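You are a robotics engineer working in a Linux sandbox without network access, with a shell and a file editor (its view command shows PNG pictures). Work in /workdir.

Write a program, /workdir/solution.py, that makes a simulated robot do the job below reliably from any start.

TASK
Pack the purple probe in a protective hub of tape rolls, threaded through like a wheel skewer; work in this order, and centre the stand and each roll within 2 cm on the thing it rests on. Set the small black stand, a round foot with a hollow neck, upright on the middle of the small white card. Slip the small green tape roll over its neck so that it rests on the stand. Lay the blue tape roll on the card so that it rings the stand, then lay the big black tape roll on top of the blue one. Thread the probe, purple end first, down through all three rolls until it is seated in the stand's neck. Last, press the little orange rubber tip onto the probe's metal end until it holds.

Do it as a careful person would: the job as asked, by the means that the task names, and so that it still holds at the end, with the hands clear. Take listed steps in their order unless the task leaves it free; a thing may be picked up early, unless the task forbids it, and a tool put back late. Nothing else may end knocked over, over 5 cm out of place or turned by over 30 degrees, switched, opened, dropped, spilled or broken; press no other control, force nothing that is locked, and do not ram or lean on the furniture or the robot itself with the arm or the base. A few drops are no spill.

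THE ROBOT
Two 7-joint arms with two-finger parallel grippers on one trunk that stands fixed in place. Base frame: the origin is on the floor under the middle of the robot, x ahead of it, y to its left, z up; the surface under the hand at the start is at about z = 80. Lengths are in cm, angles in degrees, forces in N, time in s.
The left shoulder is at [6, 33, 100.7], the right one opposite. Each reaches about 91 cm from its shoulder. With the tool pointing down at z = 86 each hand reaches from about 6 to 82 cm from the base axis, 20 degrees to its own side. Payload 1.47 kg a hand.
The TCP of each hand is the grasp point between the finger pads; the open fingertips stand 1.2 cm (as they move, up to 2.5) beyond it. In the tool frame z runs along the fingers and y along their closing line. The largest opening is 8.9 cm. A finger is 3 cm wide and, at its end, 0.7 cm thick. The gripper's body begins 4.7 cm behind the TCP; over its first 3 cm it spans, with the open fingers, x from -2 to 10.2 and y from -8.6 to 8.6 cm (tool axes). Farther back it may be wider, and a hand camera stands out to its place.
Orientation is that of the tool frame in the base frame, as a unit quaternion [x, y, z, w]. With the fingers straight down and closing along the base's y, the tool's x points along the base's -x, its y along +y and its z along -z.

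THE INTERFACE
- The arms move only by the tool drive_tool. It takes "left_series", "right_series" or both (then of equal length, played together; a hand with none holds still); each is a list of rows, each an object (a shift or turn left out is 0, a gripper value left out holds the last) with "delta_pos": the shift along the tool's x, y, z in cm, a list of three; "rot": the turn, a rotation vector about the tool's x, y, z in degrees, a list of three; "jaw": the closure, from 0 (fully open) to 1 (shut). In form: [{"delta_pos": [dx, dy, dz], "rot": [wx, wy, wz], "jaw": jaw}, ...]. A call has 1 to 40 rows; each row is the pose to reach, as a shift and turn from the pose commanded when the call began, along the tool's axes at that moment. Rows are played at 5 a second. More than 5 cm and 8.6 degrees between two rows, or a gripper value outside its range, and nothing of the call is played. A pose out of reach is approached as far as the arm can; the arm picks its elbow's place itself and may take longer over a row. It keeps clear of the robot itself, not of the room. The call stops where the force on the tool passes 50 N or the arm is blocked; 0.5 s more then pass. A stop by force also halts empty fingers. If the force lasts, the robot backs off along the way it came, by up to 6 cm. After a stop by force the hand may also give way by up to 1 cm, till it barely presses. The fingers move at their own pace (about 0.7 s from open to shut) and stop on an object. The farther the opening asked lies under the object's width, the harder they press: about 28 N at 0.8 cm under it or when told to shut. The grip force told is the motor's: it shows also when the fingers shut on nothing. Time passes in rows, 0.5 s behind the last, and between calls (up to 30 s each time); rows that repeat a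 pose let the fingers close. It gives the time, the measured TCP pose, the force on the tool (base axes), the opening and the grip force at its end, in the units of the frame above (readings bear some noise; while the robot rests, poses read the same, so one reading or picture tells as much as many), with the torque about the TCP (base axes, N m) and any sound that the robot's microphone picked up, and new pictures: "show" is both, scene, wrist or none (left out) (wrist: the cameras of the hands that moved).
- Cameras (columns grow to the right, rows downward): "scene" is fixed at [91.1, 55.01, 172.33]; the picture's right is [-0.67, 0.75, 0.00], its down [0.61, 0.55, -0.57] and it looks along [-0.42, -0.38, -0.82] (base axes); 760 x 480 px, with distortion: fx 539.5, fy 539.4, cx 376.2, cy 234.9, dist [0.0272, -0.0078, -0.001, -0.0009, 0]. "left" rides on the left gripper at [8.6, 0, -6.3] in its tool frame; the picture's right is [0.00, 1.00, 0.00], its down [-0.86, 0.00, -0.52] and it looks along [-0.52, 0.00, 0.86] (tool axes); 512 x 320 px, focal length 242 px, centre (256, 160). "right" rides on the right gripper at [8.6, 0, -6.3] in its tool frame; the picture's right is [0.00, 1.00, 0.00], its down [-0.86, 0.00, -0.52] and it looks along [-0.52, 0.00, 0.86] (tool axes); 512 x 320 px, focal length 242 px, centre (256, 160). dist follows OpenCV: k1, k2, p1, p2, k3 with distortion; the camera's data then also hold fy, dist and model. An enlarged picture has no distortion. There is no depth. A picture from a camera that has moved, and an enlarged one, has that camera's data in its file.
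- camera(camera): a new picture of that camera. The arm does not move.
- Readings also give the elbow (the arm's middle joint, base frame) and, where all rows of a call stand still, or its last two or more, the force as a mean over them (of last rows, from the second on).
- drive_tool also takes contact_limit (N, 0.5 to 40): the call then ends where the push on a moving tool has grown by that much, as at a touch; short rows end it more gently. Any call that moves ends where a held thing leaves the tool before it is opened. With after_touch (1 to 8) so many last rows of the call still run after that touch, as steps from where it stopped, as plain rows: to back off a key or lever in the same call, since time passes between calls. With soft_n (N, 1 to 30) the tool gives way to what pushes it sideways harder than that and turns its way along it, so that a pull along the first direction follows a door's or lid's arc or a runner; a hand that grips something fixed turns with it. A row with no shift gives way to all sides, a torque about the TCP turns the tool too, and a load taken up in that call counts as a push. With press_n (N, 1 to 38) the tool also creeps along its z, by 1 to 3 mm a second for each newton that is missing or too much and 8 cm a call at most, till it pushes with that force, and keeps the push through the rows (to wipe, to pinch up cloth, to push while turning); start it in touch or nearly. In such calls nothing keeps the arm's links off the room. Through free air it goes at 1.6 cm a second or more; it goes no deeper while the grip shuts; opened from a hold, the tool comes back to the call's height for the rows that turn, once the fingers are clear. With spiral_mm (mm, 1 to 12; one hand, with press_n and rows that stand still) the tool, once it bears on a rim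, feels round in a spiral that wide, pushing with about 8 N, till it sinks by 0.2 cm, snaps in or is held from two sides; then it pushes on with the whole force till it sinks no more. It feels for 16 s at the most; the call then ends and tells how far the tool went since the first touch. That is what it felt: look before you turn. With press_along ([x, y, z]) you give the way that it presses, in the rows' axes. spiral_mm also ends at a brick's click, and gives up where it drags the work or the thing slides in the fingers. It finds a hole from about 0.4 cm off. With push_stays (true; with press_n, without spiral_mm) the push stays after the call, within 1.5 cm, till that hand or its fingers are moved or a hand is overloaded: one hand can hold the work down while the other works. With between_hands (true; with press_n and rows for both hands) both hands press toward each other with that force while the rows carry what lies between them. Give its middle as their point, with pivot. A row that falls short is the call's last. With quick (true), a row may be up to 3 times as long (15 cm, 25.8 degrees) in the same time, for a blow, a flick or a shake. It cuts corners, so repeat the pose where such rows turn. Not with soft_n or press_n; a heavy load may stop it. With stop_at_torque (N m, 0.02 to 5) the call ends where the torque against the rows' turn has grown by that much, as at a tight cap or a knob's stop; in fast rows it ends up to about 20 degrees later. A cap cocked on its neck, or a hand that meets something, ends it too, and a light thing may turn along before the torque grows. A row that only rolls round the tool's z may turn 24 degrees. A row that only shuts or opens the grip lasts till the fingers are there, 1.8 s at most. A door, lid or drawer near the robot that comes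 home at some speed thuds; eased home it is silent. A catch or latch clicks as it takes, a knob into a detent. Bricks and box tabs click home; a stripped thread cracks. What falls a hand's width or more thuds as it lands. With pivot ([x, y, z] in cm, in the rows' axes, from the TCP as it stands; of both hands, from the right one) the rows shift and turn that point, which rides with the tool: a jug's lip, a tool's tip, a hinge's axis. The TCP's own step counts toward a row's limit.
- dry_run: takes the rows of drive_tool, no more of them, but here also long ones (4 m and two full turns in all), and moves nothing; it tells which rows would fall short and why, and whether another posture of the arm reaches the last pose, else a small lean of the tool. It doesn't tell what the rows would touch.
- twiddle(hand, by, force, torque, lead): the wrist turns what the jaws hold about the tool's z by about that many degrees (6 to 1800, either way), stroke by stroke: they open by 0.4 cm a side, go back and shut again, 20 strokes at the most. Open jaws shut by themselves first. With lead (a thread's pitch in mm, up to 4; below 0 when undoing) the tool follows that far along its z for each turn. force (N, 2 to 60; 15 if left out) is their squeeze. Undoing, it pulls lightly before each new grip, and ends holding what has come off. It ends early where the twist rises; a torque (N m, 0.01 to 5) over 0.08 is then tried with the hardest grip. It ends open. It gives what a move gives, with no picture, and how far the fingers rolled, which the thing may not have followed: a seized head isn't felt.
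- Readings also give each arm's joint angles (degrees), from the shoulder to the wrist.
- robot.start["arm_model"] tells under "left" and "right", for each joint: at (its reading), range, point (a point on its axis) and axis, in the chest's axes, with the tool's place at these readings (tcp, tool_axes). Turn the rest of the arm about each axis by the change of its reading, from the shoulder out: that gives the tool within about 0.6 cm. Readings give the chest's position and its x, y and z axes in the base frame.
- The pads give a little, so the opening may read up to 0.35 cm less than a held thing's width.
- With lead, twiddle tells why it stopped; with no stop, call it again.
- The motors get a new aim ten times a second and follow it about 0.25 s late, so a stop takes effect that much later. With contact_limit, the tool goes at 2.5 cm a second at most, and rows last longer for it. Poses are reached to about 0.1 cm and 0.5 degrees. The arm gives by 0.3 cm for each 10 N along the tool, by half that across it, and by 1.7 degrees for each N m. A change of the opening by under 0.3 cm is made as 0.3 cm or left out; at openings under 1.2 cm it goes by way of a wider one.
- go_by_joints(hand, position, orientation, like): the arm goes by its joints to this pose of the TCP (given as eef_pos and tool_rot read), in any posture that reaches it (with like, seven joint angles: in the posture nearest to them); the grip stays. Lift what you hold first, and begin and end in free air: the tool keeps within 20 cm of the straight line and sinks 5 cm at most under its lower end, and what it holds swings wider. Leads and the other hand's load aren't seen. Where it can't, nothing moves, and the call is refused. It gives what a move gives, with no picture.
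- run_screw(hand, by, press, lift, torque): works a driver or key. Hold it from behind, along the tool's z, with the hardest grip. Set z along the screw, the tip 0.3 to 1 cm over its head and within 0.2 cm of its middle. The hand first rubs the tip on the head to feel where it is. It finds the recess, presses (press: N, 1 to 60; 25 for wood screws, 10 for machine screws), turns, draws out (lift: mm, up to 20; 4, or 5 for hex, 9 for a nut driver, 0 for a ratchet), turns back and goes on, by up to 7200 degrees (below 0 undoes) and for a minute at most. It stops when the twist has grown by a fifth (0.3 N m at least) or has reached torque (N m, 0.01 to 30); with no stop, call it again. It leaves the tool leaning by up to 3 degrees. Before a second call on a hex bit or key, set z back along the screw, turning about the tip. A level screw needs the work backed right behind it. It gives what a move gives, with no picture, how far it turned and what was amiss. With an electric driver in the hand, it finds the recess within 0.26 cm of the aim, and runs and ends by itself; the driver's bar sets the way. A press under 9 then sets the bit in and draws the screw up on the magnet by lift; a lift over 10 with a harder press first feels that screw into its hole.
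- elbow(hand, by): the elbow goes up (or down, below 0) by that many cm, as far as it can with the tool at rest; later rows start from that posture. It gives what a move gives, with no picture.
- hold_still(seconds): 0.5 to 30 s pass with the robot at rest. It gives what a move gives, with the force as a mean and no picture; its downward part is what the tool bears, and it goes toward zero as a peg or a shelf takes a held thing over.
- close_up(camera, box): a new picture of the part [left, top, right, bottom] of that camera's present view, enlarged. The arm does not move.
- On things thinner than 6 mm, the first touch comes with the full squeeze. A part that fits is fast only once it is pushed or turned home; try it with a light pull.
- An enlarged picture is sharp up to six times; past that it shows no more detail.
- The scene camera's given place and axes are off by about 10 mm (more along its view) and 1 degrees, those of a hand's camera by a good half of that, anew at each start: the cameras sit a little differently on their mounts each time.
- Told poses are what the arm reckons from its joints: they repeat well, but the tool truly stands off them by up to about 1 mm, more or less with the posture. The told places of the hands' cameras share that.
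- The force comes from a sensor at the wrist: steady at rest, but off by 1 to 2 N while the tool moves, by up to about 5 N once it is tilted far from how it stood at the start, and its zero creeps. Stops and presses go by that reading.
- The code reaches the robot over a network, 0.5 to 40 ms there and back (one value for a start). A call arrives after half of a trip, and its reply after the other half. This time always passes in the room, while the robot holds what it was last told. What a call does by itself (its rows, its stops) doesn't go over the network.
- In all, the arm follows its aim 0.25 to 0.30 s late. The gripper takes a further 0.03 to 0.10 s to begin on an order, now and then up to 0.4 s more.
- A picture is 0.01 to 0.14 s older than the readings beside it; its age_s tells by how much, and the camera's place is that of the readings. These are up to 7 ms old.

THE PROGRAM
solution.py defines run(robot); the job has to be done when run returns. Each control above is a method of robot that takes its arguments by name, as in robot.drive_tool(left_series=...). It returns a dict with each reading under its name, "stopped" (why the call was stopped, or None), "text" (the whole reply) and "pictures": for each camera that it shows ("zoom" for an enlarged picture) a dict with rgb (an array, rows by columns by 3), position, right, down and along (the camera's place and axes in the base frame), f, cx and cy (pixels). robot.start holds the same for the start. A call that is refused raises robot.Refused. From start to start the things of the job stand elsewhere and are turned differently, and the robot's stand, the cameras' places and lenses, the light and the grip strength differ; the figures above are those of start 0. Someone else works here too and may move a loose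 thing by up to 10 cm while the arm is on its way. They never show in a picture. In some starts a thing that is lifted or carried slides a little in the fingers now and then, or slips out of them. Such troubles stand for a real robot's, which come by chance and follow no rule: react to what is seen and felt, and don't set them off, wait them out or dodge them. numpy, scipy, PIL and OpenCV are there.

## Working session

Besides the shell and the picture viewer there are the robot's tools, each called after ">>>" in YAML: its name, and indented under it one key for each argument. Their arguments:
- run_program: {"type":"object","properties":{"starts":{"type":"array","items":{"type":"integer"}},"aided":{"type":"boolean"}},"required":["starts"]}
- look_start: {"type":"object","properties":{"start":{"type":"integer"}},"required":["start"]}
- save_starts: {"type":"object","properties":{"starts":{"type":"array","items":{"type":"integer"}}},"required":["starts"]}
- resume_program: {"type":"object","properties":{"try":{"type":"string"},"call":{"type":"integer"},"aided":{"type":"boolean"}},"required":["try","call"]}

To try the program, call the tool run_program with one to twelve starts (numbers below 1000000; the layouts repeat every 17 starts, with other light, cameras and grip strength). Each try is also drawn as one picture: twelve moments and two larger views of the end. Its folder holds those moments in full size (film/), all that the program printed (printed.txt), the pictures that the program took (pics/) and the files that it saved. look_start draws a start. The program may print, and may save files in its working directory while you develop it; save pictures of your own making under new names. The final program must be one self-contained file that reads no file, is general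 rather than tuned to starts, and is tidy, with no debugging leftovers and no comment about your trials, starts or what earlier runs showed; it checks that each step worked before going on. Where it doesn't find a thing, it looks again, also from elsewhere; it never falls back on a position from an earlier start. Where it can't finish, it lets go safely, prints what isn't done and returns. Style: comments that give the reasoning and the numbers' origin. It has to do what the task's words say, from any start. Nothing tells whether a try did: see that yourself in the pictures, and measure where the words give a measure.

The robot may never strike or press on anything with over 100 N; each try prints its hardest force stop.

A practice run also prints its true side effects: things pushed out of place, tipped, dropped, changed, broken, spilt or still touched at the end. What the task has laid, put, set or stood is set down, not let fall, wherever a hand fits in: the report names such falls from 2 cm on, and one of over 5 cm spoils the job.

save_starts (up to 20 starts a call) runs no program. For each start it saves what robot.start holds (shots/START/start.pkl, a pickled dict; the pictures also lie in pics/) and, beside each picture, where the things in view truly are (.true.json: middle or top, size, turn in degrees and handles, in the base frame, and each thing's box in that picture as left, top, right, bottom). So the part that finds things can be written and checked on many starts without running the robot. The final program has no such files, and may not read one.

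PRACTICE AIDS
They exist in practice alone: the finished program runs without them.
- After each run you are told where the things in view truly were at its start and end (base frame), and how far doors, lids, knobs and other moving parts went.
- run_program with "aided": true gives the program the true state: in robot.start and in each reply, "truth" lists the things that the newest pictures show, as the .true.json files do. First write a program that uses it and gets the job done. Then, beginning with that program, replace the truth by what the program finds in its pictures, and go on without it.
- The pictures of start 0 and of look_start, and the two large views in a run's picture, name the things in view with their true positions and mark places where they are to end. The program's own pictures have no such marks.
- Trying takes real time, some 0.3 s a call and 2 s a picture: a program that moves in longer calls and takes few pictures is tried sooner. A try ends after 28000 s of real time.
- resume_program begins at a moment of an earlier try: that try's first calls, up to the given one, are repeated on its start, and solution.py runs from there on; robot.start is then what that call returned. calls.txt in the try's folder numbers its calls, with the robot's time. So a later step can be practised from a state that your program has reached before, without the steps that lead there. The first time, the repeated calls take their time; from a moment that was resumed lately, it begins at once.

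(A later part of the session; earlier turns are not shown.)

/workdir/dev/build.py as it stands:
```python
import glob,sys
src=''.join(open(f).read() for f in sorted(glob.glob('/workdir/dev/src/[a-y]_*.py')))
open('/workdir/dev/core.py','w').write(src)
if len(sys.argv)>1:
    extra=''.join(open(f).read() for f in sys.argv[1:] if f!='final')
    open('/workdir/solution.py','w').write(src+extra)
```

```bash
cd /workdir; cp solution.py /tmp/sol_before.py; python3 dev/build.py final; cmp solution.py /tmp/sol_before.py && echo same; cp solution.py dev/final_c.py; sed -n 1,200p solution.py
```

```text
same
"""Pack the touch probe in a hub of tape rolls.

Every thing is found by fitting its outline to camera pictures. Each step of the job is a loop:
look, take the thing, look at it in the fingers, measure where it goes, set it down by feel, and
look whether it is there. Lengths are in cm, angles in degrees, forces in N.
"""
from contextlib import suppress
from itertools import chain, combinations, product

import cv2
import numpy as np
from scipy.optimize import least_squares
from scipy.spatial.transform import Rotation

# ---------------------------------------------------------------------------- geometry

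X, _, UP = np.eye(3)
TOOL_DOWN = np.diag([-1.0, 1.0, -1.0])


def rot(vector):
    return cv2.Rodrigues(np.radians(np.asarray(vector, float)))[0]


def rotvec(R):
    return Rotation.from_matrix(R).as_rotvec(degrees=True)


def norm(v):
    return np.linalg.norm(v, axis=-1)


def unit(v):
    return v / np.maximum(norm(v), 1e-9)[..., None]


def wrap(angle):
    return (angle + 180) % 360 - 180


def heading(v):
    return np.degrees(np.arctan2(v[1], v[0]))


def angle(a, b):
    return np.degrees(np.arctan2(norm(np.cross(a, b)), a @ b))


def swing(a, b):
    """The shortest turn that takes direction a to direction b."""
    return rot(unit(np.cross(a, b)) * angle(a, b))


def attitude(yaw, tilt=0.0):
    """Fingers down, then tilted about their closing line; above 0 the camera comes out on top."""
    return rot([0, 0, yaw]) @ TOOL_DOWN @ rot([0, tilt, 0])


def yaw_and_lean(R):
    """Split a tool orientation into attitude(yaw) and the rotation vector that follows it."""
    plumb = swing(R[:, 2], -UP) @ R
    return heading(plumb[:, 1]) - 90, rotvec(plumb.T @ R)


class Pose:
    """A place and an orientation. A thing's pose has its origin under it and z along its axis."""

    def __init__(self, p=(0, 0, 0), R=np.eye(3)):
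        self.p, self.R = np.array(p, float), R

    def __matmul__(self, other):
        return Pose(self.to_world(other.p), self.R @ other.R)

    def __add__(self, shift):
        return Pose(self.p + shift, self.R)

    @property
    def axis(self):
        return self.R[:, 2]

    @property
    def inverse(self):
        return Pose(-self.p @ self.R, self.R.T)

    def along(self, distance):
        return self.p + distance * self.axis

    def to_world(self, points):
        return points @ self.R.T + self.p

    def to_local(self, points):
        return (points - self.p) @ self.R


def laid_flat(pose, z):
    """The pose set upright on level z."""
    return Pose([*pose.p[:2], z], rot([0, 0, heading(pose.R[:, 0])]))


class Solid:
    """Boxes (two corners) and tubes about z (bottom, top, inner and outer radius) in one frame."""

    def __init__(self, boxes=(), tubes=()):
        self.boxes, self.tubes = [np.array(box, float) for box in boxes], tubes

    def distance(self, points):
        """How far each point lies outside; below 0 inside."""
        r, h = np.hypot(points[..., 0], points[..., 1]), points[..., 2]
        gaps = [np.maximum(low - points, points - high) for low, high in self.boxes]
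        gaps += [np.stack([np.maximum(h0 - h, h - h1), np.maximum(r0 - r if r0 else -r1, r - r1)], -1)
                 for h0, h1, r0, r1 in self.tubes]
        return np.min([norm(np.maximum(g, 0)) + np.minimum(g.max(-1), 0) for g in gaps], axis=0)


def turned(profile, count=64):
    """Points on the circles of a turned part, from (height, radius) pairs."""
    a = np.linspace(0, 2 * np.pi, count, endpoint=False)
    return np.vstack([np.c_[r * np.cos(a), r * np.sin(a), np.full(count, h)] for h, r in profile])


# ---------------------------------------------------------------------------- the things

# What stands out at an outline, from white-balanced red, green and blue. The glossy purple barrel
# darkens toward its edges, and the fingers cast shadows on the orange tip, so these shades are ratios.
SHADES = {
    "light": lambda r, g, b: (r + g + b) / 3,
    "dark": lambda r, g, b: -(r + g + b) / 3,
    "white": lambda r, g, b: 2 * np.min([r, g, b], axis=0) - np.max([r, g, b], axis=0),
    "core": lambda r, g, b: r,
    "hole": lambda r, g, b: -r,
    "green": lambda r, g, b: g - (r + b) / 2,
    "blue": lambda r, g, b: b - r,
    "purple": lambda r, g, b: 50 * np.tanh(6 * (np.minimum(r, b) - g) / (r + g + b + 30)),
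    "bare": lambda r, g, b: -SHADES["purple"](r, g, b),
    "orange": lambda r, g, b: 100 * (r - b) / (r + g + b + 30),
}

# Hues that mark a thing from afar, as ratios, so that they hold in any brightness.
HUES = {
    "purple": lambda r, g, b: np.minimum(r, b) > 1.25 * g + 4,
    "orange": lambda r, g, b: (r > 1.35 * g + 4) & (g > 1.25 * b),
    "green": lambda r, g, b: g > 1.15 * np.maximum(r, b) + 3,
    "blue": lambda r, g, b: (b > 1.5 * r + 4) & (g > r),
    "cardboard": lambda r, g, b: (r > g) & (r < 1.35 * g) & (g > 1.15 * b + 3),
    "red": lambda r, g, b: (r > 2 * g + 10) & (g < 1.25 * b + 5),
}

BARREL = 9.2  # length of the probe's purple part
WELL = 0.8  # height of the floor of the stand's neck
SPIGOT = 1.0  # how far the probe's end goes into the rubber tip


class Outline:
    """The convex hull of some points of a thing, as it appears in a picture.

    That shade is higher inside it; with the shade None it may be lighter or darker than what is
    around it. Below the height `root` it merges with the next part and shows no edge. An outline
    that is often faint has a `weight` under 1.
    """

    def __init__(self, points, shade, root=-1.0, weight=1.0):
        self.points, self.shade, self.root, self.weight = points, shade, root, weight


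class Grip:
    """A way to take a thing: the pads meet it `height` up its axis and `offset` beside it, where it
    is `width` thick. The fingers come at it opened to `opening`, at one of the `tilts` from its axis.
    A `makeshift` grip only serves to move the thing out of a tight place."""

    def __init__(self, height, width, opening, offset=0.0, tilts=(0,), makeshift=False):
        self.height, self.width, self.opening = height, width, opening
        self.offset, self.tilts, self.makeshift = offset, tilts, makeshift


class Thing:
    """A thing's shape, and where it is.

    It is picked out from afar by its `hue` or by its `rings`, circles on its top, each of which is
    (radius, shade, weight).
    """

    def __init__(self, name, solid, outlines, rings=(), hue=None, grips=()):
        self.name, self.solid, self.outlines = name, solid, outlines
        self.rings, self.hue, self.grips = rings, hue, grips
        self.points = np.vstack([outline.points for outline in outlines])
        self.height = self.points[:, 2].max()
        self.radius = norm(self.points[:, :2]).max()
        self.skin = turned([(h, r) for h0, h1, _, r in solid.tubes
                            for h in np.linspace(h0, h1, int(h1 - h0) + 2)], 20) if solid.tubes else None
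        self.pose = None  # None while its place is not known
        self.last_place = None  # where to begin the search then
        self.last_pose = None  # how it last stood, if it may still stand so

    def middle(self, pose=None):
        return (pose or self.pose).along(self.height / 2)

    def top(self):
        return self.pose.along(self.height)

    def about(self, middle, axis):
```

>>> run_program:
  starts: [244,245,246,247,248,249,250,251,252,253,254,255]

```text
start 244: the program ran to its end; ended at 463 s after 223 calls; force stops 0; side effects: none; picture: runs/063_start244/film.png
truly, at the start (base frame, cm): probe stand middle [66.1, 2.2, 82.7], turned 19.0 degrees; test log card middle [44.3, -7.4, 80.0], turned -172.0 degrees; insulating tape middle [48.5, 12.3, 80.9], turned 50.0 degrees; masking tape middle [50.6, 27.4, 81.2], turned 67.0 degrees; duct tape middle [38.9, -46.9, 82.4], turned 94.0 degrees; touch probe middle [40.6, -15.0, 80.8], turned -90.0 degrees; probe stand well top [66.1, 2.2, 80.8], turned 19.0 degrees; plus jog button middle [64.2, 32.3, 85.6], slid to -0.0 (shut 0.0, open 0.4); minus jog button middle [64.2, 36.3, 85.6], slid to -0.0 (shut 0.0, open 0.4); stop knob middle [69.3, 29.9, 87.9], slid to 0.0 (shut 0.0, open 0.8); sweep button middle [64.2, 40.7, 85.6], slid to -0.0 (shut 0.0, open 0.4); home button middle [64.2, 44.7, 85.6], slid to -0.0 (shut 0.0, open 0.4); speed dial middle [68.9, 42.3, 86.1], turned to 40.0 degrees (shut -40.0, open 40.0); angle dial middle [73.1, 35.7, 86.1], turned to 120.0 degrees (shut -120.0, open 120.0); go button middle [64.2, 48.7, 85.6], slid to -0.0 (shut 0.0, open 0.4); rubber tip middle [58.0, -7.0, 81.1], turned -90.0 degrees
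truly, at the end (base frame, cm): probe stand middle [44.3, -7.4, 82.8], turned 23.0 degrees; test log card middle [44.3, -7.4, 80.0], turned -172.0 degrees; insulating tape middle [44.5, -7.6, 82.3], turned 47.0 degrees; masking tape middle [44.3, -7.1, 81.3], turned 113.0 degrees; duct tape middle [44.3, -7.1, 85.0], turned 100.0 degrees; touch probe middle [44.3, -7.6, 87.3], turned 12.0 degrees; go button middle [64.2, 48.7, 85.6], slid to -0.0 (shut 0.0, open 0.4); home button middle [64.2, 44.7, 85.6], slid to -0.0 (shut 0.0, open 0.4); sweep button middle [64.2, 40.7, 85.6], slid to -0.0 (shut 0.0, open 0.4); minus jog button middle [64.2, 36.3, 85.6], slid to -0.0 (shut 0.0, open 0.4); 100 g test weight middle [64.0, -52.5, 82.6], turned -90.0 degrees; 50 g test weight middle [64.0, -49.1, 82.2], turned -90.0 degrees; 20 g test weight middle [64.0, -46.3, 81.9], turned -90.0 degrees; 200 g test weight middle [64.0, -56.5, 83.1], turned -90.0 degrees; weight block middle [64.0, -51.9, 80.8], turned -90.0 degrees; plus jog button middle [64.2, 32.3, 85.6], slid to -0.0 (shut 0.0, open 0.4)
truly, parts that move: plus jog button slides from 0 (shut) to 4 (open) mm: -0 at the start, -0 to -0 on the way, -0 at the end; minus jog button slides from 0 (shut) to 4 (open) mm: -0 at the start, -0 to -0 on the way, -0 at the end; stop knob slides from 0 (shut) to 8 (open) mm: 0 at the start, 0 to 0 on the way, 0 at the end; sweep button slides from 0 (shut) to 4 (open) mm: -0 at the start, -0 to -0 on the way, -0 at the end; home button slides from 0 (shut) to 4 (open) mm: -0 at the start, -0 to -0 on the way, -0 at the end; speed dial turns from -40 (shut) to 40 (open) degrees: 40 at the start, 40 to 40 on the way, 40 at the end; angle dial turns from -120 (shut) to 120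 (open) degrees: 120 at the start, 120 to 120 on the way, 120 at the end; go button slides from 0 (shut) to 4 (open) mm: -0 at the start, -0 to -0 on the way, -0 at the end
set the stand on the card: done
slip the green roll over its neck: done
lay the blue roll round the stand: not yet
the blue roll slipped out of the fingers; trying again
lay the blue roll round the stand: done
lay the black roll on the blue one: done
seat the probe in the neck: done
press the rubber tip onto the probe: done
All steps are done.

start 245: the program ran to its end; ended at 360 s after 176 calls; force stops 0; side effects: none; picture: runs/063_start245/film.png
truly, at the start (base frame, cm): probe stand middle [62.0, 6.7, 82.7], turned 70.0 degrees; test log card middle [41.4, -2.7, 80.0], turned -73.0 degrees; insulating tape middle [46.2, 16.0, 80.9], turned -137.0 degrees; masking tape middle [44.0, 35.7, 81.2], turned 147.0 degrees; duct tape middle [50.1, -46.1, 82.4], turned -144.0 degrees; touch probe middle [40.6, -20.0, 80.8], turned -90.0 degrees; probe stand well top [62.0, 6.7, 80.8], turned 70.0 degrees; rubber tip middle [58.0, -12.0, 81.1], turned -90.0 degrees; meter switch middle [66.3, -26.7, 85.7], turned to 60.0 degrees (shut 0.0, open 60.0); plus jog button middle [64.2, 27.3, 85.6], slid to -0.0 (shut 0.0, open 0.4); log button middle [63.7, -33.5, 85.2], slid to -0.0 (shut 0.0, open 0.4); minus jog button middle [64.2, 31.3, 85.6], slid to -0.0 (shut 0.0, open 0.4); stop knob middle [69.3, 24.9, 87.9], slid to 0.0 (shut 0.0, open 0.8); tare button middle [67.5, -31.3, 85.2], slid to -0.0 (shut 0.0, open 0.4); sweep button middle [64.2, 35.7, 85.6], slid to -0.0 (shut 0.0, open 0.4); clear button middle [67.5, -35.7, 85.2], slid to -0.0 (shut 0.0, open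 0.4)
truly, at the end (base frame, cm): probe stand middle [41.5, -2.8, 82.8], turned 73.0 degrees; test log card middle [41.4, -2.7, 80.0], turned -73.0 degrees; insulating tape middle [41.8, -2.9, 82.3], turned -141.0 degrees; masking tape middle [41.2, -2.5, 81.3], turned 143.0 degrees; duct tape middle [41.5, -2.5, 85.0], turned -139.0 degrees; touch probe middle [41.3, -2.8, 87.3], turned -59.0 degrees; go button middle [64.2, 43.7, 85.6], slid to -0.0 (shut 0.0, open 0.4); home button middle [64.2, 39.7, 85.6], slid to -0.0 (shut 0.0, open 0.4); sweep button middle [64.2, 35.7, 85.6], slid to -0.0 (shut 0.0, open 0.4); 20 g test weight middle [64.0, -51.3, 81.9], turned -90.0 degrees; 50 g test weight middle [64.0, -54.1, 82.2], turned -90.0 degrees; log button middle [63.7, -33.5, 85.2], slid to -0.0 (shut 0.0, open 0.4); unit dial middle [66.3, -40.3, 85.7], turned to -40.0 degrees (shut -40.0, open 40.0); 100 g test weight middle [64.0, -57.5, 82.6], turned -90.0 degrees; minus jog button middle [64.2, 31.3, 85.6], slid to -0.0 (shut 0.0, open 0.4); 200 g test weight middle [64.0, -61.5, 83.1], turned -90.0 degrees
truly, parts that move: meter switch turns from 0 (shut) to 60 (open) degrees: 60 at the start, 60 to 60 on the way, 60 at the end; plus jog button slides from 0 (shut) to 4 (open) mm: -0 at the start, -0 to -0 on the way, -0 at the end; log button slides from 0 (shut) to 4 (open) mm: -0 at the start, -0 to -0 on the way, -0 at the end; minus jog button slides from 0 (shut) to 4 (open) mm: -0 at the start, -0 to -0 on the way, -0 at the end; stop knob slides from 0 (shut) to 8 (open) mm: 0 at the start, 0 to 0 on the way, 0 at the end; tare button slides from 0 (shut) to 4 (open) mm: -0 at the start, -0 to -0 on the way, -0 at the end; sweep button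 slides from 0 (shut) to 4 (open) mm: -0 at the start, -0 to -0 on the way, -0 at the end; clear button slides from 0 (shut) to 4 (open) mm: -0 at the start, -0 to -0 on the way, -0 at the end
set the stand on the card: done
slip the green roll over its neck: done
lay the blue roll round the stand: done
lay the black roll on the blue one: done
seat the probe in the neck: done
press the rubber tip onto the probe: done
All steps are done.

start 246: the program ran to its end; ended at 451 s after 215 calls; force stops 0; side effects: none; picture: runs/063_start246/film.png
truly, at the start (base frame, cm): probe stand middle [75.1, -7.0, 82.7], turned 80.0 degrees; test log card middle [56.0, 23.0, 80.0], turned 97.0 degrees; insulating tape middle [56.2, 12.5, 80.9], turned -169.0 degrees; masking tape middle [51.2, 43.7, 81.2], turned 15.0 degrees; duct tape middle [53.8, -44.5, 82.4], turned -139.0 degrees; touch probe middle [50.6, -10.0, 80.8], turned -90.0 degrees; probe stand well top [75.1, -7.0, 80.8], turned 80.0 degrees; log button middle [73.7, -23.5, 85.2], slid to -0.0 (shut 0.0, open 0.4); rubber tip middle [68.0, -2.0, 81.1], turned -90.0 degrees; meter switch middle [76.3, -16.7, 85.7], turned to 60.0 degrees (shut 0.0, open 60.0); tare button middle [77.5, -21.3, 85.2], slid to -0.0 (shut 0.0, open 0.4); unit dial middle [76.3, -30.3, 85.7], turned to -40.0 degrees (shut -40.0, open 40.0); clear button middle [77.5, -25.7, 85.2], slid to -0.0 (shut 0.0, open 0.4); plus jog button middle [74.2, 37.3, 85.6], slid to -0.0 (shut 0.0, open 0.4)
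truly, at the end (base frame, cm): probe stand middle [56.1, 23.1, 82.8], turned 100.0 degrees; test log card middle [56.0, 23.0, 80.0], turned 97.0 degrees; insulating tape middle [56.2, 23.2, 82.3], turned -162.0 degrees; masking tape middle [56.1, 22.9, 81.3], turned 10.0 degrees; duct tape middle [56.2, 22.9, 85.0], turned -150.0 degrees; touch probe middle [56.1, 23.3, 87.3], turned -166.0 degrees; probe stand well top [56.1, 23.1, 80.9], turned 100.0 degrees; rubber tip middle [56.1, 23.3, 93.8], turned -7.0 degrees
truly, parts that move: log button slides from 0 (shut) to 4 (open) mm: -0 at the start, -0 to -0 on the way, -0 at the end; meter switch turns from 0 (shut) to 60 (open) degrees: 60 at the start, 60 to 60 on the way, 60 at the end; tare button slides from 0 (shut) to 4 (open) mm: -0 at the start, -0 to -0 on the way, -0 at the end; unit dial turns from -40 (shut) to 40 (open) degrees: -40 at the start, -40 to -40 on the way, -40 at the end; clear button slides from 0 (shut) to 4 (open) mm: -0 at the start, -0 to -0 on the way, -0 at the end; plus jog button slides from 0 (shut) to 4 (open) mm: -0 at the start, -0 to -0 on the way, -0 at the end; stop knob slides from 0 (shut) to 8 (open) mm: 0 at the start, 0 to 0 on the way, 0 at the end; minus jog button slides from 0 (shut) to 4 (open) mm: -0 at the start, -0 to -0 on the way, -0 at the end
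set the stand on the card: done
slip the green roll over its neck: done
the black roll slipped out of the fingers; trying again
lay the blue roll round the stand: done
lay the black roll on the blue one: done
seat the probe in the neck: done
the rubber tip slipped out of the fingers; trying again
press the rubber tip onto the probe: done
All steps are done.

start 247: the program ran to its end; ended at 415 s after 186 calls; force stops 0; side effects: none; picture: runs/063_start247/film.png
truly, at the start (base frame, cm): probe stand middle [66.8, 2.8, 82.7], turned -78.0 degrees; test log card middle [44.8, 9.9, 80.0], turned 121.0 degrees; insulating tape middle [53.6, 37.5, 80.9], turned -33.0 degrees; masking tape middle [38.4, 48.5, 81.2], turned 101.0 degrees; duct tape middle [50.0, -43.6, 82.4], turned 119.0 degrees; touch probe middle [40.6, -15.0, 80.8], turned -90.0 degrees; probe stand well top [66.8, 2.8, 80.8], turned -78.0 degrees; rubber tip middle [58.0, -7.0, 81.1], turned -90.0 degrees; meter switch middle [66.3, -21.7, 85.7], turned to 60.0 degrees (shut 0.0, open 60.0); log button middle [63.7, -28.5, 85.2], slid to -0.0 (shut 0.0, open 0.4); tare button middle [67.5, -26.3, 85.2], slid to -0.0 (shut 0.0, open 0.4); plus jog button middle [64.2, 32.3, 85.6], slid to -0.0 (shut 0.0, open 0.4); minus jog button middle [64.2, 36.3, 85.6], slid to -0.0 (shut 0.0, open 0.4); clear button middle [67.5, -30.7, 85.2], slid to -0.0 (shut 0.0, open 0.4); stop knob middle [69.3, 29.9, 87.9], slid to 0.0 (shut 0.0, open 0.8); sweep button middle [64.2, 40.7, 85.6], slid to -0.0 (shut 0.0, open 0.4)
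truly, at the end (base frame, cm): probe stand middle [44.7, 9.9, 82.8], turned -76.0 degrees; test log card middle [44.8, 9.9, 80.0], turned 121.0 degrees; insulating tape middle [44.4, 9.9, 82.3], turned -89.0 degrees; masking tape middle [45.1, 10.0, 81.3], turned 100.0 degrees; duct tape middle [45.0, 10.0, 85.0], turned 131.0 degrees; touch probe middle [44.7, 9.8, 87.3], turned -43.0 degrees; probe stand well top [44.7, 9.9, 80.9], turned -76.0 degrees; go button middle [64.2, 48.7, 85.6], slid to -0.0 (shut 0.0, open 0.4); home button middle [64.2, 44.7, 85.6], slid to -0.0 (shut 0.0, open 0.4); sweep button middle [64.2, 40.7, 85.6], slid to -0.0 (shut 0.0, open 0.4); minus jog button middle [64.2, 36.3, 85.6], slid to -0.0 (shut 0.0, open 0.4); 100 g test weight middle [64.0, -52.5, 82.6], turned -90.0 degrees; 50 g test weight middle [64.0, -49.1, 82.2], turned -90.0 degrees; 20 g test weight middle [64.0, -46.3, 81.9], turned -90.0 degrees; 200 g test weight middle [64.0, -56.5, 83.1], turned -90.0 degrees; rubber tip middle [44.7, 9.8, 93.8], turned -86.0 degrees
truly, parts that move: meter switch turns from 0 (shut) to 60 (open) degrees: 60 at the start, 60 to 60 on the way, 60 at the end; log button slides from 0 (shut) to 4 (open) mm: -0 at the start, -0 to -0 on the way, -0 at the end; tare button slides from 0 (shut) to 4 (open) mm: -0 at the start, -0 to -0 on the way, -0 at the end; plus jog button slides from 0 (shut) to 4 (open) mm: -0 at the start, -0 to -0 on the way, -0 at the end; minus jog button slides from 0 (shut) to 4 (open) mm: -0 at the start, -0 to -0 on the way, -0 at the end; clear button slides from 0 (shut) to 4 (open) mm: -0 at the start, -0 to -0 on the way, -0 at the end; stop knob slides from 0 (shut) to 8 (open) mm: 0 at the start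, 0 to 0 on the way, 0 at the end; sweep button slides from 0 (shut) to 4 (open) mm: -0 at the start, -0 to -0 on the way, -0 at the end
set the stand on the card: done
slip the green roll over its neck: done
lay the blue roll round the stand: done
lay the black roll on the blue one: done
seat the probe in the neck: done
press the rubber tip onto the probe: done
All steps are done.

start 248: the program ran to its end; ended at 339 s after 163 calls; force stops 0; side effects: none; picture: runs/063_start248/film.png
truly, at the start (base frame, cm): probe stand middle [69.1, -4.1, 82.7], turned -85.0 degrees; test log card middle [50.0, 6.7, 80.0], turned 163.0 degrees; insulating tape middle [61.0, 24.1, 80.9], turned 174.0 degrees; masking tape middle [60.4, 39.8, 81.2], turned -41.0 degrees; duct tape middle [45.3, -28.6, 82.4], turned 91.0 degrees; touch probe middle [45.6, -10.0, 80.8], turned -90.0 degrees; probe stand well top [69.1, -4.1, 80.8], turned -85.0 degrees; plus jog button middle [69.2, 37.3, 85.6], slid to -0.0 (shut 0.0, open 0.4); minus jog button middle [69.2, 41.3, 85.6], slid to -0.0 (shut 0.0, open 0.4); stop knob middle [74.3, 34.9, 87.9], slid to 0.0 (shut 0.0, open 0.8); sweep button middle [69.2, 45.7, 85.6], slid to -0.0 (shut 0.0, open 0.4); rubber tip middle [63.0, -2.0, 81.1], turned -90.0 degrees; log button middle [68.7, -23.5, 85.2], slid to -0.0 (shut 0.0, open 0.4); meter switch middle [71.3, -16.7, 85.7], turned to 60.0 degrees (shut 0.0, open 60.0); home button middle [69.2, 49.7, 85.6], slid to -0.0 (shut 0.0, open 0.4); tare button middle [72.5, -21.3, 85.2], slid to -0.0 (shut 0.0, open 0.4)
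truly, at the end (base frame, cm): probe stand middle [49.9, 6.7, 82.8], turned -88.0 degrees; test log card middle [50.0, 6.7, 80.0], turned 163.0 degrees; insulating tape middle [50.2, 6.7, 82.3], turned 173.0 degrees; masking tape middle [49.7, 6.7, 81.3], turned -36.0 degrees; duct tape middle [49.8, 6.7, 85.0], turned 97.0 degrees; touch probe middle [49.9, 6.6, 87.3], turned -153.0 degrees; probe stand well top [49.9, 6.7, 80.9], turned -88.0 degrees
truly, parts that move: plus jog button slides from 0 (shut) to 4 (open) mm: -0 at the start, -0 to -0 on the way, -0 at the end; minus jog button slides from 0 (shut) to 4 (open) mm: -0 at the start, -0 to -0 on the way, -0 at the end; stop knob slides from 0 (shut) to 8 (open) mm: 0 at the start, 0 to 0 on the way, 0 at the end; sweep button slides from 0 (shut) to 4 (open) mm: -0 at the start, -0 to -0 on the way, -0 at the end; log button slides from 0 (shut) to 4 (open) mm: -0 at the start, -0 to -0 on the way, -0 at the end; meter switch turns from 0 (shut) to 60 (open) degrees: 60 at the start, 60 to 60 on the way, 60 at the end; home button slides from 0 (shut) to 4 (open) mm: -0 at the start, -0 to -0 on the way, -0 at the end; tare button slides from 0 (shut) to 4 (open) mm: -0 at the start, -0 to -0 on the way, -0 at the end
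set the stand on the card: done
slip the green roll over its neck: done
lay the blue roll round the stand: done
lay the black roll on the blue one: done
seat the probe in the neck: done
press the rubber tip onto the probe: done
All steps are done.

start 249: the program ran to its end; ended at 359 s after 174 calls; force stops 0; side effects: none; picture: runs/063_start249/film.png
truly, at the start (base frame, cm): probe stand middle [65.4, 11.2, 82.7], turned 26.0 degrees; test log card middle [49.3, 12.9, 80.0], turned 113.0 degrees; insulating tape middle [51.7, 27.4, 80.9], turned 19.0 degrees; masking tape middle [54.6, 41.7, 81.2], turned -151.0 degrees; duct tape middle [43.0, -26.0, 82.4], turned -174.0 degrees; touch probe middle [45.6, -15.0, 80.8], turned -90.0 degrees; probe stand well top [65.4, 11.2, 80.8], turned 26.0 degrees; rubber tip middle [63.0, -7.0, 81.1], turned -90.0 degrees; meter switch middle [71.3, -21.7, 85.7], turned to 60.0 degrees (shut 0.0, open 60.0); log button middle [68.7, -28.5, 85.2], slid to -0.0 (shut 0.0, open 0.4); plus jog button middle [69.2, 32.3, 85.6], slid to -0.0 (shut 0.0, open 0.4); tare button middle [72.5, -26.3, 85.2], slid to -0.0 (shut 0.0, open 0.4); minus jog button middle [69.2, 36.3, 85.6], slid to -0.0 (shut 0.0, open 0.4); sweep button middle [69.2, 40.7, 85.6], slid to -0.0 (shut 0.0, open 0.4)
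truly, at the end (base frame, cm): probe stand middle [49.3, 12.8, 82.8], turned 26.0 degrees; test log card middle [49.3, 12.9, 80.0], turned 113.0 degrees; insulating tape middle [49.3, 12.5, 82.3], turned 22.0 degrees; masking tape middle [49.2, 13.0, 81.3], turned -149.0 degrees; duct tape middle [49.2, 13.0, 85.0], turned 178.0 degrees; touch probe middle [49.4, 12.7, 87.3], turned -44.0 degrees; probe stand well top [49.3, 12.8, 80.9], turned 26.0 degrees; rubber tip middle [49.4, 12.7, 93.8], turned -85.0 degrees
truly, parts that move: meter switch turns from 0 (shut) to 60 (open) degrees: 60 at the start, 60 to 60 on the way, 60 at the end; log button slides from 0 (shut) to 4 (open) mm: -0 at the start, -0 to -0 on the way, -0 at the end; plus jog button slides from 0 (shut) to 4 (open) mm: -0 at the start, -0 to -0 on the way, -0 at the end; tare button slides from 0 (shut) to 4 (open) mm: -0 at the start, -0 to -0 on the way, -0 at the end; minus jog button slides from 0 (shut) to 4 (open) mm: -0 at the start, -0 to -0 on the way, -0 at the end; sweep button slides from 0 (shut) to 4 (open) mm: -0 at the start, -0 to -0 on the way, -0 at the end; stop knob slides from 0 (shut) to 8 (open) mm: 0 at the start, 0 to 0 on the way, 0 at the end; turntable turns from 0 (shut) to 90 (open) degrees: 90 at the start, 90 to 90 on the way, 90 at the end
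set the stand on the card: done
slip the green roll over its neck: done
lay the blue roll round the stand: done
lay the black roll on the blue one: done
seat the probe in the neck: done
press the rubber tip onto the probe: done
All steps are done.

start 250: the program ran to its end; ended at 353 s after 173 calls; force stops 0; side effects: none; picture: runs/063_start250/film.png
truly, at the start (base frame, cm): probe stand middle [67.3, 3.0, 82.7], turned -66.0 degrees; test log card middle [49.8, 12.8, 80.0], turned -133.0 degrees; insulating tape middle [65.0, 15.6, 80.9], turned -104.0 degrees; masking tape middle [53.7, 50.0, 81.2], turned 68.0 degrees; duct tape middle [54.4, -41.6, 82.4], turned -105.0 degrees; touch probe middle [50.6, -15.0, 80.8], turned -90.0 degrees; probe stand well top [67.3, 3.0, 80.8], turned -66.0 degrees; rubber tip middle [68.0, -7.0, 81.1], turned -90.0 degrees
truly, at the end (base frame, cm): probe stand middle [49.7, 12.8, 82.8], turned -75.0 degrees; test log card middle [49.8, 12.8, 80.0], turned -133.0 degrees; insulating tape middle [49.9, 12.9, 82.3], turned -102.0 degrees; masking tape middle [49.5, 12.7, 81.3], turned 70.0 degrees; duct tape middle [49.9, 12.8, 85.0], turned -104.0 degrees; touch probe middle [49.9, 12.7, 87.3], turned -43.0 degrees; probe stand well top [49.7, 12.8, 80.9], turned -75.0 degrees; rubber tip middle [49.9, 12.7, 93.8], turned -83.0 degrees
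truly, parts that move: plus jog button slides from 0 (shut) to 4 (open) mm: -0 at the start, -0 to -0 on the way, -0 at the end; stop knob slides from 0 (shut) to 8 (open) mm: 0 at the start, 0 to 0 on the way, 0 at the end; minus jog button slides from 0 (shut) to 4 (open) mm: -0 at the start, -0 to -0 on the way, -0 at the end; sweep button slides from 0 (shut) to 4 (open) mm: -0 at the start, -0 to -0 on the way, -0 at the end; home button slides from 0 (shut) to 4 (open) mm: -0 at the start, -0 to -0 on the way, -0 at the end; angle dial turns from -120 (shut) to 120 (open) degrees: 120 at the start, 120 to 120 on the way, 120 at the end; speed dial turns from -40 (shut) to 40 (open) degrees: 40 at the start, 40 to 40 on the way, 40 at the end; go button slides from 0 (shut) to 4 (open) mm: -0 at the start, -0 to -0 on the way, -0 at the end
set the stand on the card: done
slip the green roll over its neck: done
lay the blue roll round the stand: done
lay the black roll on the blue one: done
seat the probe in the neck: done
press the rubber tip onto the probe: done
All steps are done.

start 251: the program ran to its end; ended at 330 s after 161 calls; force stops 0; side effects: none; picture: runs/063_start251/film.png
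truly, at the start (base frame, cm): probe stand middle [71.5, -0.3, 82.7], turned 135.0 degrees; test log card middle [53.0, -4.8, 80.0], turned 51.0 degrees; insulating tape middle [57.2, 11.3, 80.9], turned -84.0 degrees; masking tape middle [57.5, 42.7, 81.2], turned 77.0 degrees; duct tape middle [56.7, -39.1, 82.4], turned -18.0 degrees; touch probe middle [45.6, -20.0, 80.8], turned -90.0 degrees; probe stand well top [71.5, -0.3, 80.8], turned 135.0 degrees; plus jog button middle [69.2, 27.3, 85.6], slid to -0.0 (shut 0.0, open 0.4); minus jog button middle [69.2, 31.3, 85.6], slid to -0.0 (shut 0.0, open 0.4); stop knob middle [74.3, 24.9, 87.9], slid to 0.0 (shut 0.0, open 0.8); sweep button middle [69.2, 35.7, 85.6], slid to -0.0 (shut 0.0, open 0.4); home button middle [69.2, 39.7, 85.6], slid to -0.0 (shut 0.0, open 0.4); rubber tip middle [63.0, -12.0, 81.1], turned -90.0 degrees; speed dial middle [73.9, 37.3, 86.1], turned to 40.0 degrees (shut -40.0, open 40.0); go button middle [69.2, 43.7, 85.6], slid to -0.0 (shut 0.0, open 0.4); angle dial middle [78.1, 30.7, 86.1], turned to 120.0 degrees (shut -120.0, open 120.0)
truly, at the end (base frame, cm): probe stand middle [53.2, -5.0, 82.8], turned 137.0 degrees; test log card middle [53.0, -4.8, 80.0], turned 51.0 degrees; insulating tape middle [53.4, -5.0, 82.3], turned -87.0 degrees; masking tape middle [52.8, -5.0, 81.3], turned 79.0 degrees; duct tape middle [53.5, -4.7, 85.0], turned -23.0 degrees; touch probe middle [53.3, -5.1, 87.3], turned -31.0 degrees; probe stand well top [53.2, -5.0, 80.9], turned 137.0 degrees
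truly, parts that move: plus jog button slides from 0 (shut) to 4 (open) mm: -0 at the start, -0 to -0 on the way, -0 at the end; minus jog button slides from 0 (shut) to 4 (open) mm: -0 at the start, -0 to -0 on the way, -0 at the end; stop knob slides from 0 (shut) to 8 (open) mm: 0 at the start, 0 to 0 on the way, 0 at the end; sweep button slides from 0 (shut) to 4 (open) mm: -0 at the start, -0 to -0 on the way, -0 at the end; home button slides from 0 (shut) to 4 (open) mm: -0 at the start, -0 to -0 on the way, -0 at the end; speed dial turns from -40 (shut) to 40 (open) degrees: 40 at the start, 40 to 40 on the way, 40 at the end; go button slides from 0 (shut) to 4 (open) mm: -0 at the start, -0 to -0 on the way, -0 at the end; angle dial turns from -120 (shut) to 120 (open) degrees: 120 at the start, 120 to 120 on the way, 120 at the end
set the stand on the card: done
slip the green roll over its neck: done
lay the blue roll round the stand: done
lay the black roll on the blue one: done
seat the probe in the neck: done
press the rubber tip onto the probe: done
All steps are done.

start 252: the program ran to its end; ended at 349 s after 172 calls; force stops 0; side effects: none; picture: runs/063_start252/film.png
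truly, at the start (base frame, cm): probe stand middle [70.4, 4.5, 82.7], turned -111.0 degrees; test log card middle [47.1, 4.8, 80.0], turned 170.0 degrees; insulating tape middle [57.9, 17.4, 80.9], turned -24.0 degrees; masking tape middle [54.3, 32.1, 81.2], turned -44.0 degrees; duct tape middle [52.1, -36.7, 82.4], turned 45.0 degrees; touch probe middle [45.6, -15.0, 80.8], turned -90.0 degrees; probe stand well top [70.4, 4.5, 80.8], turned -111.0 degrees; rubber tip middle [63.0, -7.0, 81.1], turned -90.0 degrees; meter switch middle [71.3, -21.7, 85.7], turned to 60.0 degrees (shut 0.0, open 60.0); log button middle [68.7, -28.5, 85.2], slid to -0.0 (shut 0.0, open 0.4); tare button middle [72.5, -26.3, 85.2], slid to -0.0 (shut 0.0, open 0.4); clear button middle [72.5, -30.7, 85.2], slid to -0.0 (shut 0.0, open 0.4); unit dial middle [71.3, -35.3, 85.7], turned to -40.0 degrees (shut -40.0, open 40.0)
truly, at the end (base frame, cm): probe stand middle [47.4, 4.6, 82.8], turned -112.0 degrees; test log card middle [47.1, 4.8, 80.0], turned 170.0 degrees; insulating tape middle [47.7, 4.5, 82.3], turned -14.0 degrees; masking tape middle [47.0, 4.7, 81.3], turned -46.0 degrees; duct tape middle [47.5, 4.8, 85.0], turned 49.0 degrees; touch probe middle [47.4, 4.5, 87.3], turned -43.0 degrees
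truly, parts that move: meter switch turns from 0 (shut) to 60 (open) degrees: 60 at the start, 60 to 60 on the way, 60 at the end; log button slides from 0 (shut) to 4 (open) mm: -0 at the start, -0 to -0 on the way, -0 at the end; tare button slides from 0 (shut) to 4 (open) mm: -0 at the start, -0 to -0 on the way, -0 at the end; clear button slides from 0 (shut) to 4 (open) mm: -0 at the start, -0 to -0 on the way, -0 at the end; unit dial turns from -40 (shut) to 40 (open) degrees: -40 at the start, -40 to -40 on the way, -40 at the end; plus jog button slides from 0 (shut) to 4 (open) mm: -0 at the start, -0 to -0 on the way, -0 at the end; stop knob slides from 0 (shut) to 8 (open) mm: 0 at the start, 0 to 0 on the way, 0 at the end; turntable turns from 0 (shut) to 90 (open) degrees: 90 at the start, 90 to 90 on the way, 90 at the end
set the stand on the card: done
slip the green roll over its neck: done
lay the blue roll round the stand: done
lay the black roll on the blue one: done
seat the probe in the neck: done
press the rubber tip onto the probe: done
All steps are done.

start 253: the program ran to its end; ended at 365 s after 175 calls; force stops 0; side effects: none; picture: runs/063_start253/film.png
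truly, at the start (base frame, cm): probe stand middle [76.4, 7.5, 82.7], turned 11.0 degrees; test log card middle [50.7, 18.1, 80.0], turned 47.0 degrees; insulating tape middle [48.9, 3.0, 80.9], turned 66.0 degrees; masking tape middle [58.4, 36.5, 81.2], turned -29.0 degrees; duct tape middle [59.9, -44.7, 82.4], turned -157.0 degrees; touch probe middle [50.6, -15.0, 80.8], turned -90.0 degrees; probe stand well top [76.4, 7.5, 80.8], turned 11.0 degrees; rubber tip middle [68.0, -7.0, 81.1], turned -90.0 degrees; meter switch middle [76.3, -21.7, 85.7], turned to 60.0 degrees (shut 0.0, open 60.0); log button middle [73.7, -28.5, 85.2], slid to -0.0 (shut 0.0, open 0.4); tare button middle [77.5, -26.3, 85.2], slid to -0.0 (shut 0.0, open 0.4); clear button middle [77.5, -30.7, 85.2], slid to -0.0 (shut 0.0, open 0.4); unit dial middle [76.3, -35.3, 85.7], turned to -40.0 degrees (shut -40.0, open 40.0)
truly, at the end (base frame, cm): probe stand middle [50.7, 18.2, 82.8], turned 21.0 degrees; test log card middle [50.7, 18.1, 80.0], turned 47.0 degrees; masking tape middle [50.6, 18.3, 81.3], turned -30.0 degrees; duct tape middle [50.8, 18.5, 85.0], turned -153.0 degrees; touch probe middle [50.9, 18.2, 87.3], turned -31.0 degrees; rubber tip middle [50.9, 18.2, 93.8], turned -18.0 degrees
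truly, parts that move: meter switch turns from 0 (shut) to 60 (open) degrees: 60 at the start, 60 to 60 on the way, 60 at the end; log button slides from 0 (shut) to 4 (open) mm: -0 at the start, -0 to -0 on the way, -0 at the end; tare button slides from 0 (shut) to 4 (open) mm: -0 at the start, -0 to -0 on the way, -0 at the end; clear button slides from 0 (shut) to 4 (open) mm: -0 at the start, -0 to -0 on the way, -0 at the end; unit dial turns from -40 (shut) to 40 (open) degrees: -40 at the start, -40 to -40 on the way, -40 at the end; plus jog button slides from 0 (shut) to 4 (open) mm: -0 at the start, -0 to -0 on the way, -0 at the end; stop knob slides from 0 (shut) to 8 (open) mm: 0 at the start, 0 to 0 on the way, 0 at the end; minus jog button slides from 0 (shut) to 4 (open) mm: -0 at the start, -0 to -0 on the way, -0 at the end
set the stand on the card: done
slip the green roll over its neck: done
lay the blue roll round the stand: done
lay the black roll on the blue one: done
seat the probe in the neck: done
press the rubber tip onto the probe: done
All steps are done.

start 254: the program ran to its end; ended at 367 s after 173 calls; force stops 0; side effects: none; picture: runs/063_start254/film.png
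truly, at the start (base frame, cm): probe stand middle [75.1, 5.5, 82.7], turned -130.0 degrees; test log card middle [54.2, 17.6, 80.0], turned -113.0 degrees; insulating tape middle [64.6, 42.5, 80.9], turned 93.0 degrees; masking tape middle [68.7, 19.9, 81.2], turned 75.0 degrees; duct tape middle [53.0, -44.6, 82.4], turned 162.0 degrees; touch probe middle [50.6, -10.0, 80.8], turned -90.0 degrees; probe stand well top [75.1, 5.5, 80.8], turned -130.0 degrees; plus jog button middle [74.2, 37.3, 85.6], slid to -0.0 (shut 0.0, open 0.4); minus jog button middle [74.2, 41.3, 85.6], slid to -0.0 (shut 0.0, open 0.4); stop knob middle [79.3, 34.9, 87.9], slid to 0.0 (shut 0.0, open 0.8); sweep button middle [74.2, 45.7, 85.6], slid to -0.0 (shut 0.0, open 0.4); home button middle [74.2, 49.7, 85.6], slid to -0.0 (shut 0.0, open 0.4); rubber tip middle [68.0, -2.0, 81.1], turned -90.0 degrees
truly, at the end (base frame, cm): probe stand middle [54.3, 17.6, 82.8], turned -122.0 degrees; test log card middle [54.2, 17.6, 80.0], turned -113.0 degrees; insulating tape middle [54.5, 17.7, 82.3], turned 71.0 degrees; masking tape middle [54.0, 17.5, 81.3], turned 78.0 degrees; duct tape middle [54.6, 16.9, 85.0], turned -176.0 degrees; touch probe middle [54.2, 17.7, 87.3], turned -151.0 degrees; rubber tip middle [54.2, 17.7, 93.8], turned -93.0 degrees
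truly, parts that move: plus jog button slides from 0 (shut) to 4 (open) mm: -0 at the start, -0 to -0 on the way, -0 at the end; minus jog button slides from 0 (shut) to 4 (open) mm: -0 at the start, -0 to -0 on the way, -0 at the end; stop knob slides from 0 (shut) to 8 (open) mm: 0 at the start, 0 to 0 on the way, 0 at the end; sweep button slides from 0 (shut) to 4 (open) mm: -0 at the start, -0 to -0 on the way, -0 at the end; home button slides from 0 (shut) to 4 (open) mm: -0 at the start, -0 to -0 on the way, -0 at the end; angle dial turns from -120 (shut) to 120 (open) degrees: 120 at the start, 120 to 120 on the way, 120 at the end; turntable turns from 0 (shut) to 90 (open) degrees: 90 at the start, 90 to 90 on the way, 90 at the end; force plate slides from 0 (shut) to 0 (open) mm: -0 at the start, -0 to -0 on the way, -0 at the end
set the stand on the card: done
slip the green roll over its neck: done
lay the blue roll round the stand: done
lay the black roll on the blue one: done
seat the probe in the neck: done
press the rubber tip onto the probe: done
All steps are done.

start 255: the program ran to its end; ended at 368 s after 172 calls; force stops 0; side effects: none; picture: runs/063_start255/film.png
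truly, at the start (base frame, cm): probe stand middle [69.8, 9.5, 82.7], turned -131.0 degrees; test log card middle [55.7, 7.7, 80.0], turned 77.0 degrees; insulating tape middle [49.7, 24.5, 80.9], turned 8.0 degrees; masking tape middle [60.2, 51.9, 81.2], turned -163.0 degrees; duct tape middle [45.9, -38.3, 82.4], turned 57.0 degrees; touch probe middle [45.6, -10.0, 80.8], turned -90.0 degrees; probe stand well top [69.8, 9.5, 80.8], turned -131.0 degrees; rubber tip middle [63.0, -2.0, 81.1], turned -90.0 degrees; meter switch middle [71.3, -16.7, 85.7], turned to 60.0 degrees (shut 0.0, open 60.0); log button middle [68.7, -23.5, 85.2], slid to -0.0 (shut 0.0, open 0.4); tare button middle [72.5, -21.3, 85.2], slid to -0.0 (shut 0.0, open 0.4); clear button middle [72.5, -25.7, 85.2], slid to -0.0 (shut 0.0, open 0.4); unit dial middle [71.3, -30.3, 85.7], turned to -40.0 degrees (shut -40.0, open 40.0)
truly, at the end (base frame, cm): probe stand middle [55.8, 7.7, 82.8], turned -128.0 degrees; test log card middle [55.7, 7.7, 80.0], turned 77.0 degrees; insulating tape middle [56.1, 7.6, 82.3], turned 4.0 degrees; masking tape middle [55.4, 7.7, 81.3], turned -165.0 degrees; duct tape middle [55.6, 7.7, 85.0], turned 63.0 degrees; touch probe middle [55.8, 7.6, 87.3], turned -28.0 degrees; probe stand well top [55.8, 7.7, 80.9], turned -128.0 degrees
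truly, parts that move: meter switch turns from 0 (shut) to 60 (open) degrees: 60 at the start, 60 to 60 on the way, 60 at the end; log button slides from 0 (shut) to 4 (open) mm: -0 at the start, -0 to -0 on the way, -0 at the end; tare button slides from 0 (shut) to 4 (open) mm: -0 at the start, -0 to -0 on the way, -0 at the end; clear button slides from 0 (shut) to 4 (open) mm: -0 at the start, -0 to -0 on the way, -0 at the end; unit dial turns from -40 (shut) to 40 (open) degrees: -40 at the start, -40 to -40 on the way, -40 at the end; turntable turns from 0 (shut) to 90 (open) degrees: 90 at the start, 90 to 90 on the way, 90 at the end; stop knob slides from 0 (shut) to 8 (open) mm: 0 at the start, 0 to 0 on the way, 0 at the end; plus jog button slides from 0 (shut) to 4 (open) mm: -0 at the start, -0 to -0 on the way, -0 at the end
set the stand on the card: done
slip the green roll over its neck: done
lay the blue roll round the stand: done
lay the black roll on the blue one: done
seat the probe in the neck: done
press the rubber tip onto the probe: done
All steps are done.
```

```bash
cd /workdir; cat dev/ends.py; python3 dev/ends.py 063
```

```text
import sys,glob,cv2,numpy as np,re
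ims=[]
for r in sorted(sum((glob.glob('/workdir/runs/'+p+'*') for p in sys.argv[1:]),[])):
    im=cv2.imread(sorted(glob.glob(r+'/film/*'))[-1]); h,w=im.shape[:2]; g=im.astype(float)
    p=cv2.GaussianBlur(np.minimum(g[...,0],g[...,2])-g[...,1],(0,0),2); y,x=np.unravel_index(p.argmax(),p.shape); cx,cy=x/w,y/h+0.03
    c=cv2.getRectSubPix(im,(int(w*.14),int(w*.17)),(cx*w,cy*h-0.01*h)); c=cv2.resize(c,(170,206),interpolation=cv2.INTER_CUBIC); c=(255*(c/255)**.7).astype(np.uint8)
    cv2.putText(c,r.split('/')[-1],(3,14),0,.45,(0,255,255),1); ims.append(c)
n=min(9,len(ims)); ims+=[ims[0]*0]*(-len(ims)%n)
cv2.imwrite('/workdir/pics/a.png',np.vstack([np.hstack(ims[i:i+n]) for i in range(0,len(ims),n)]))
```

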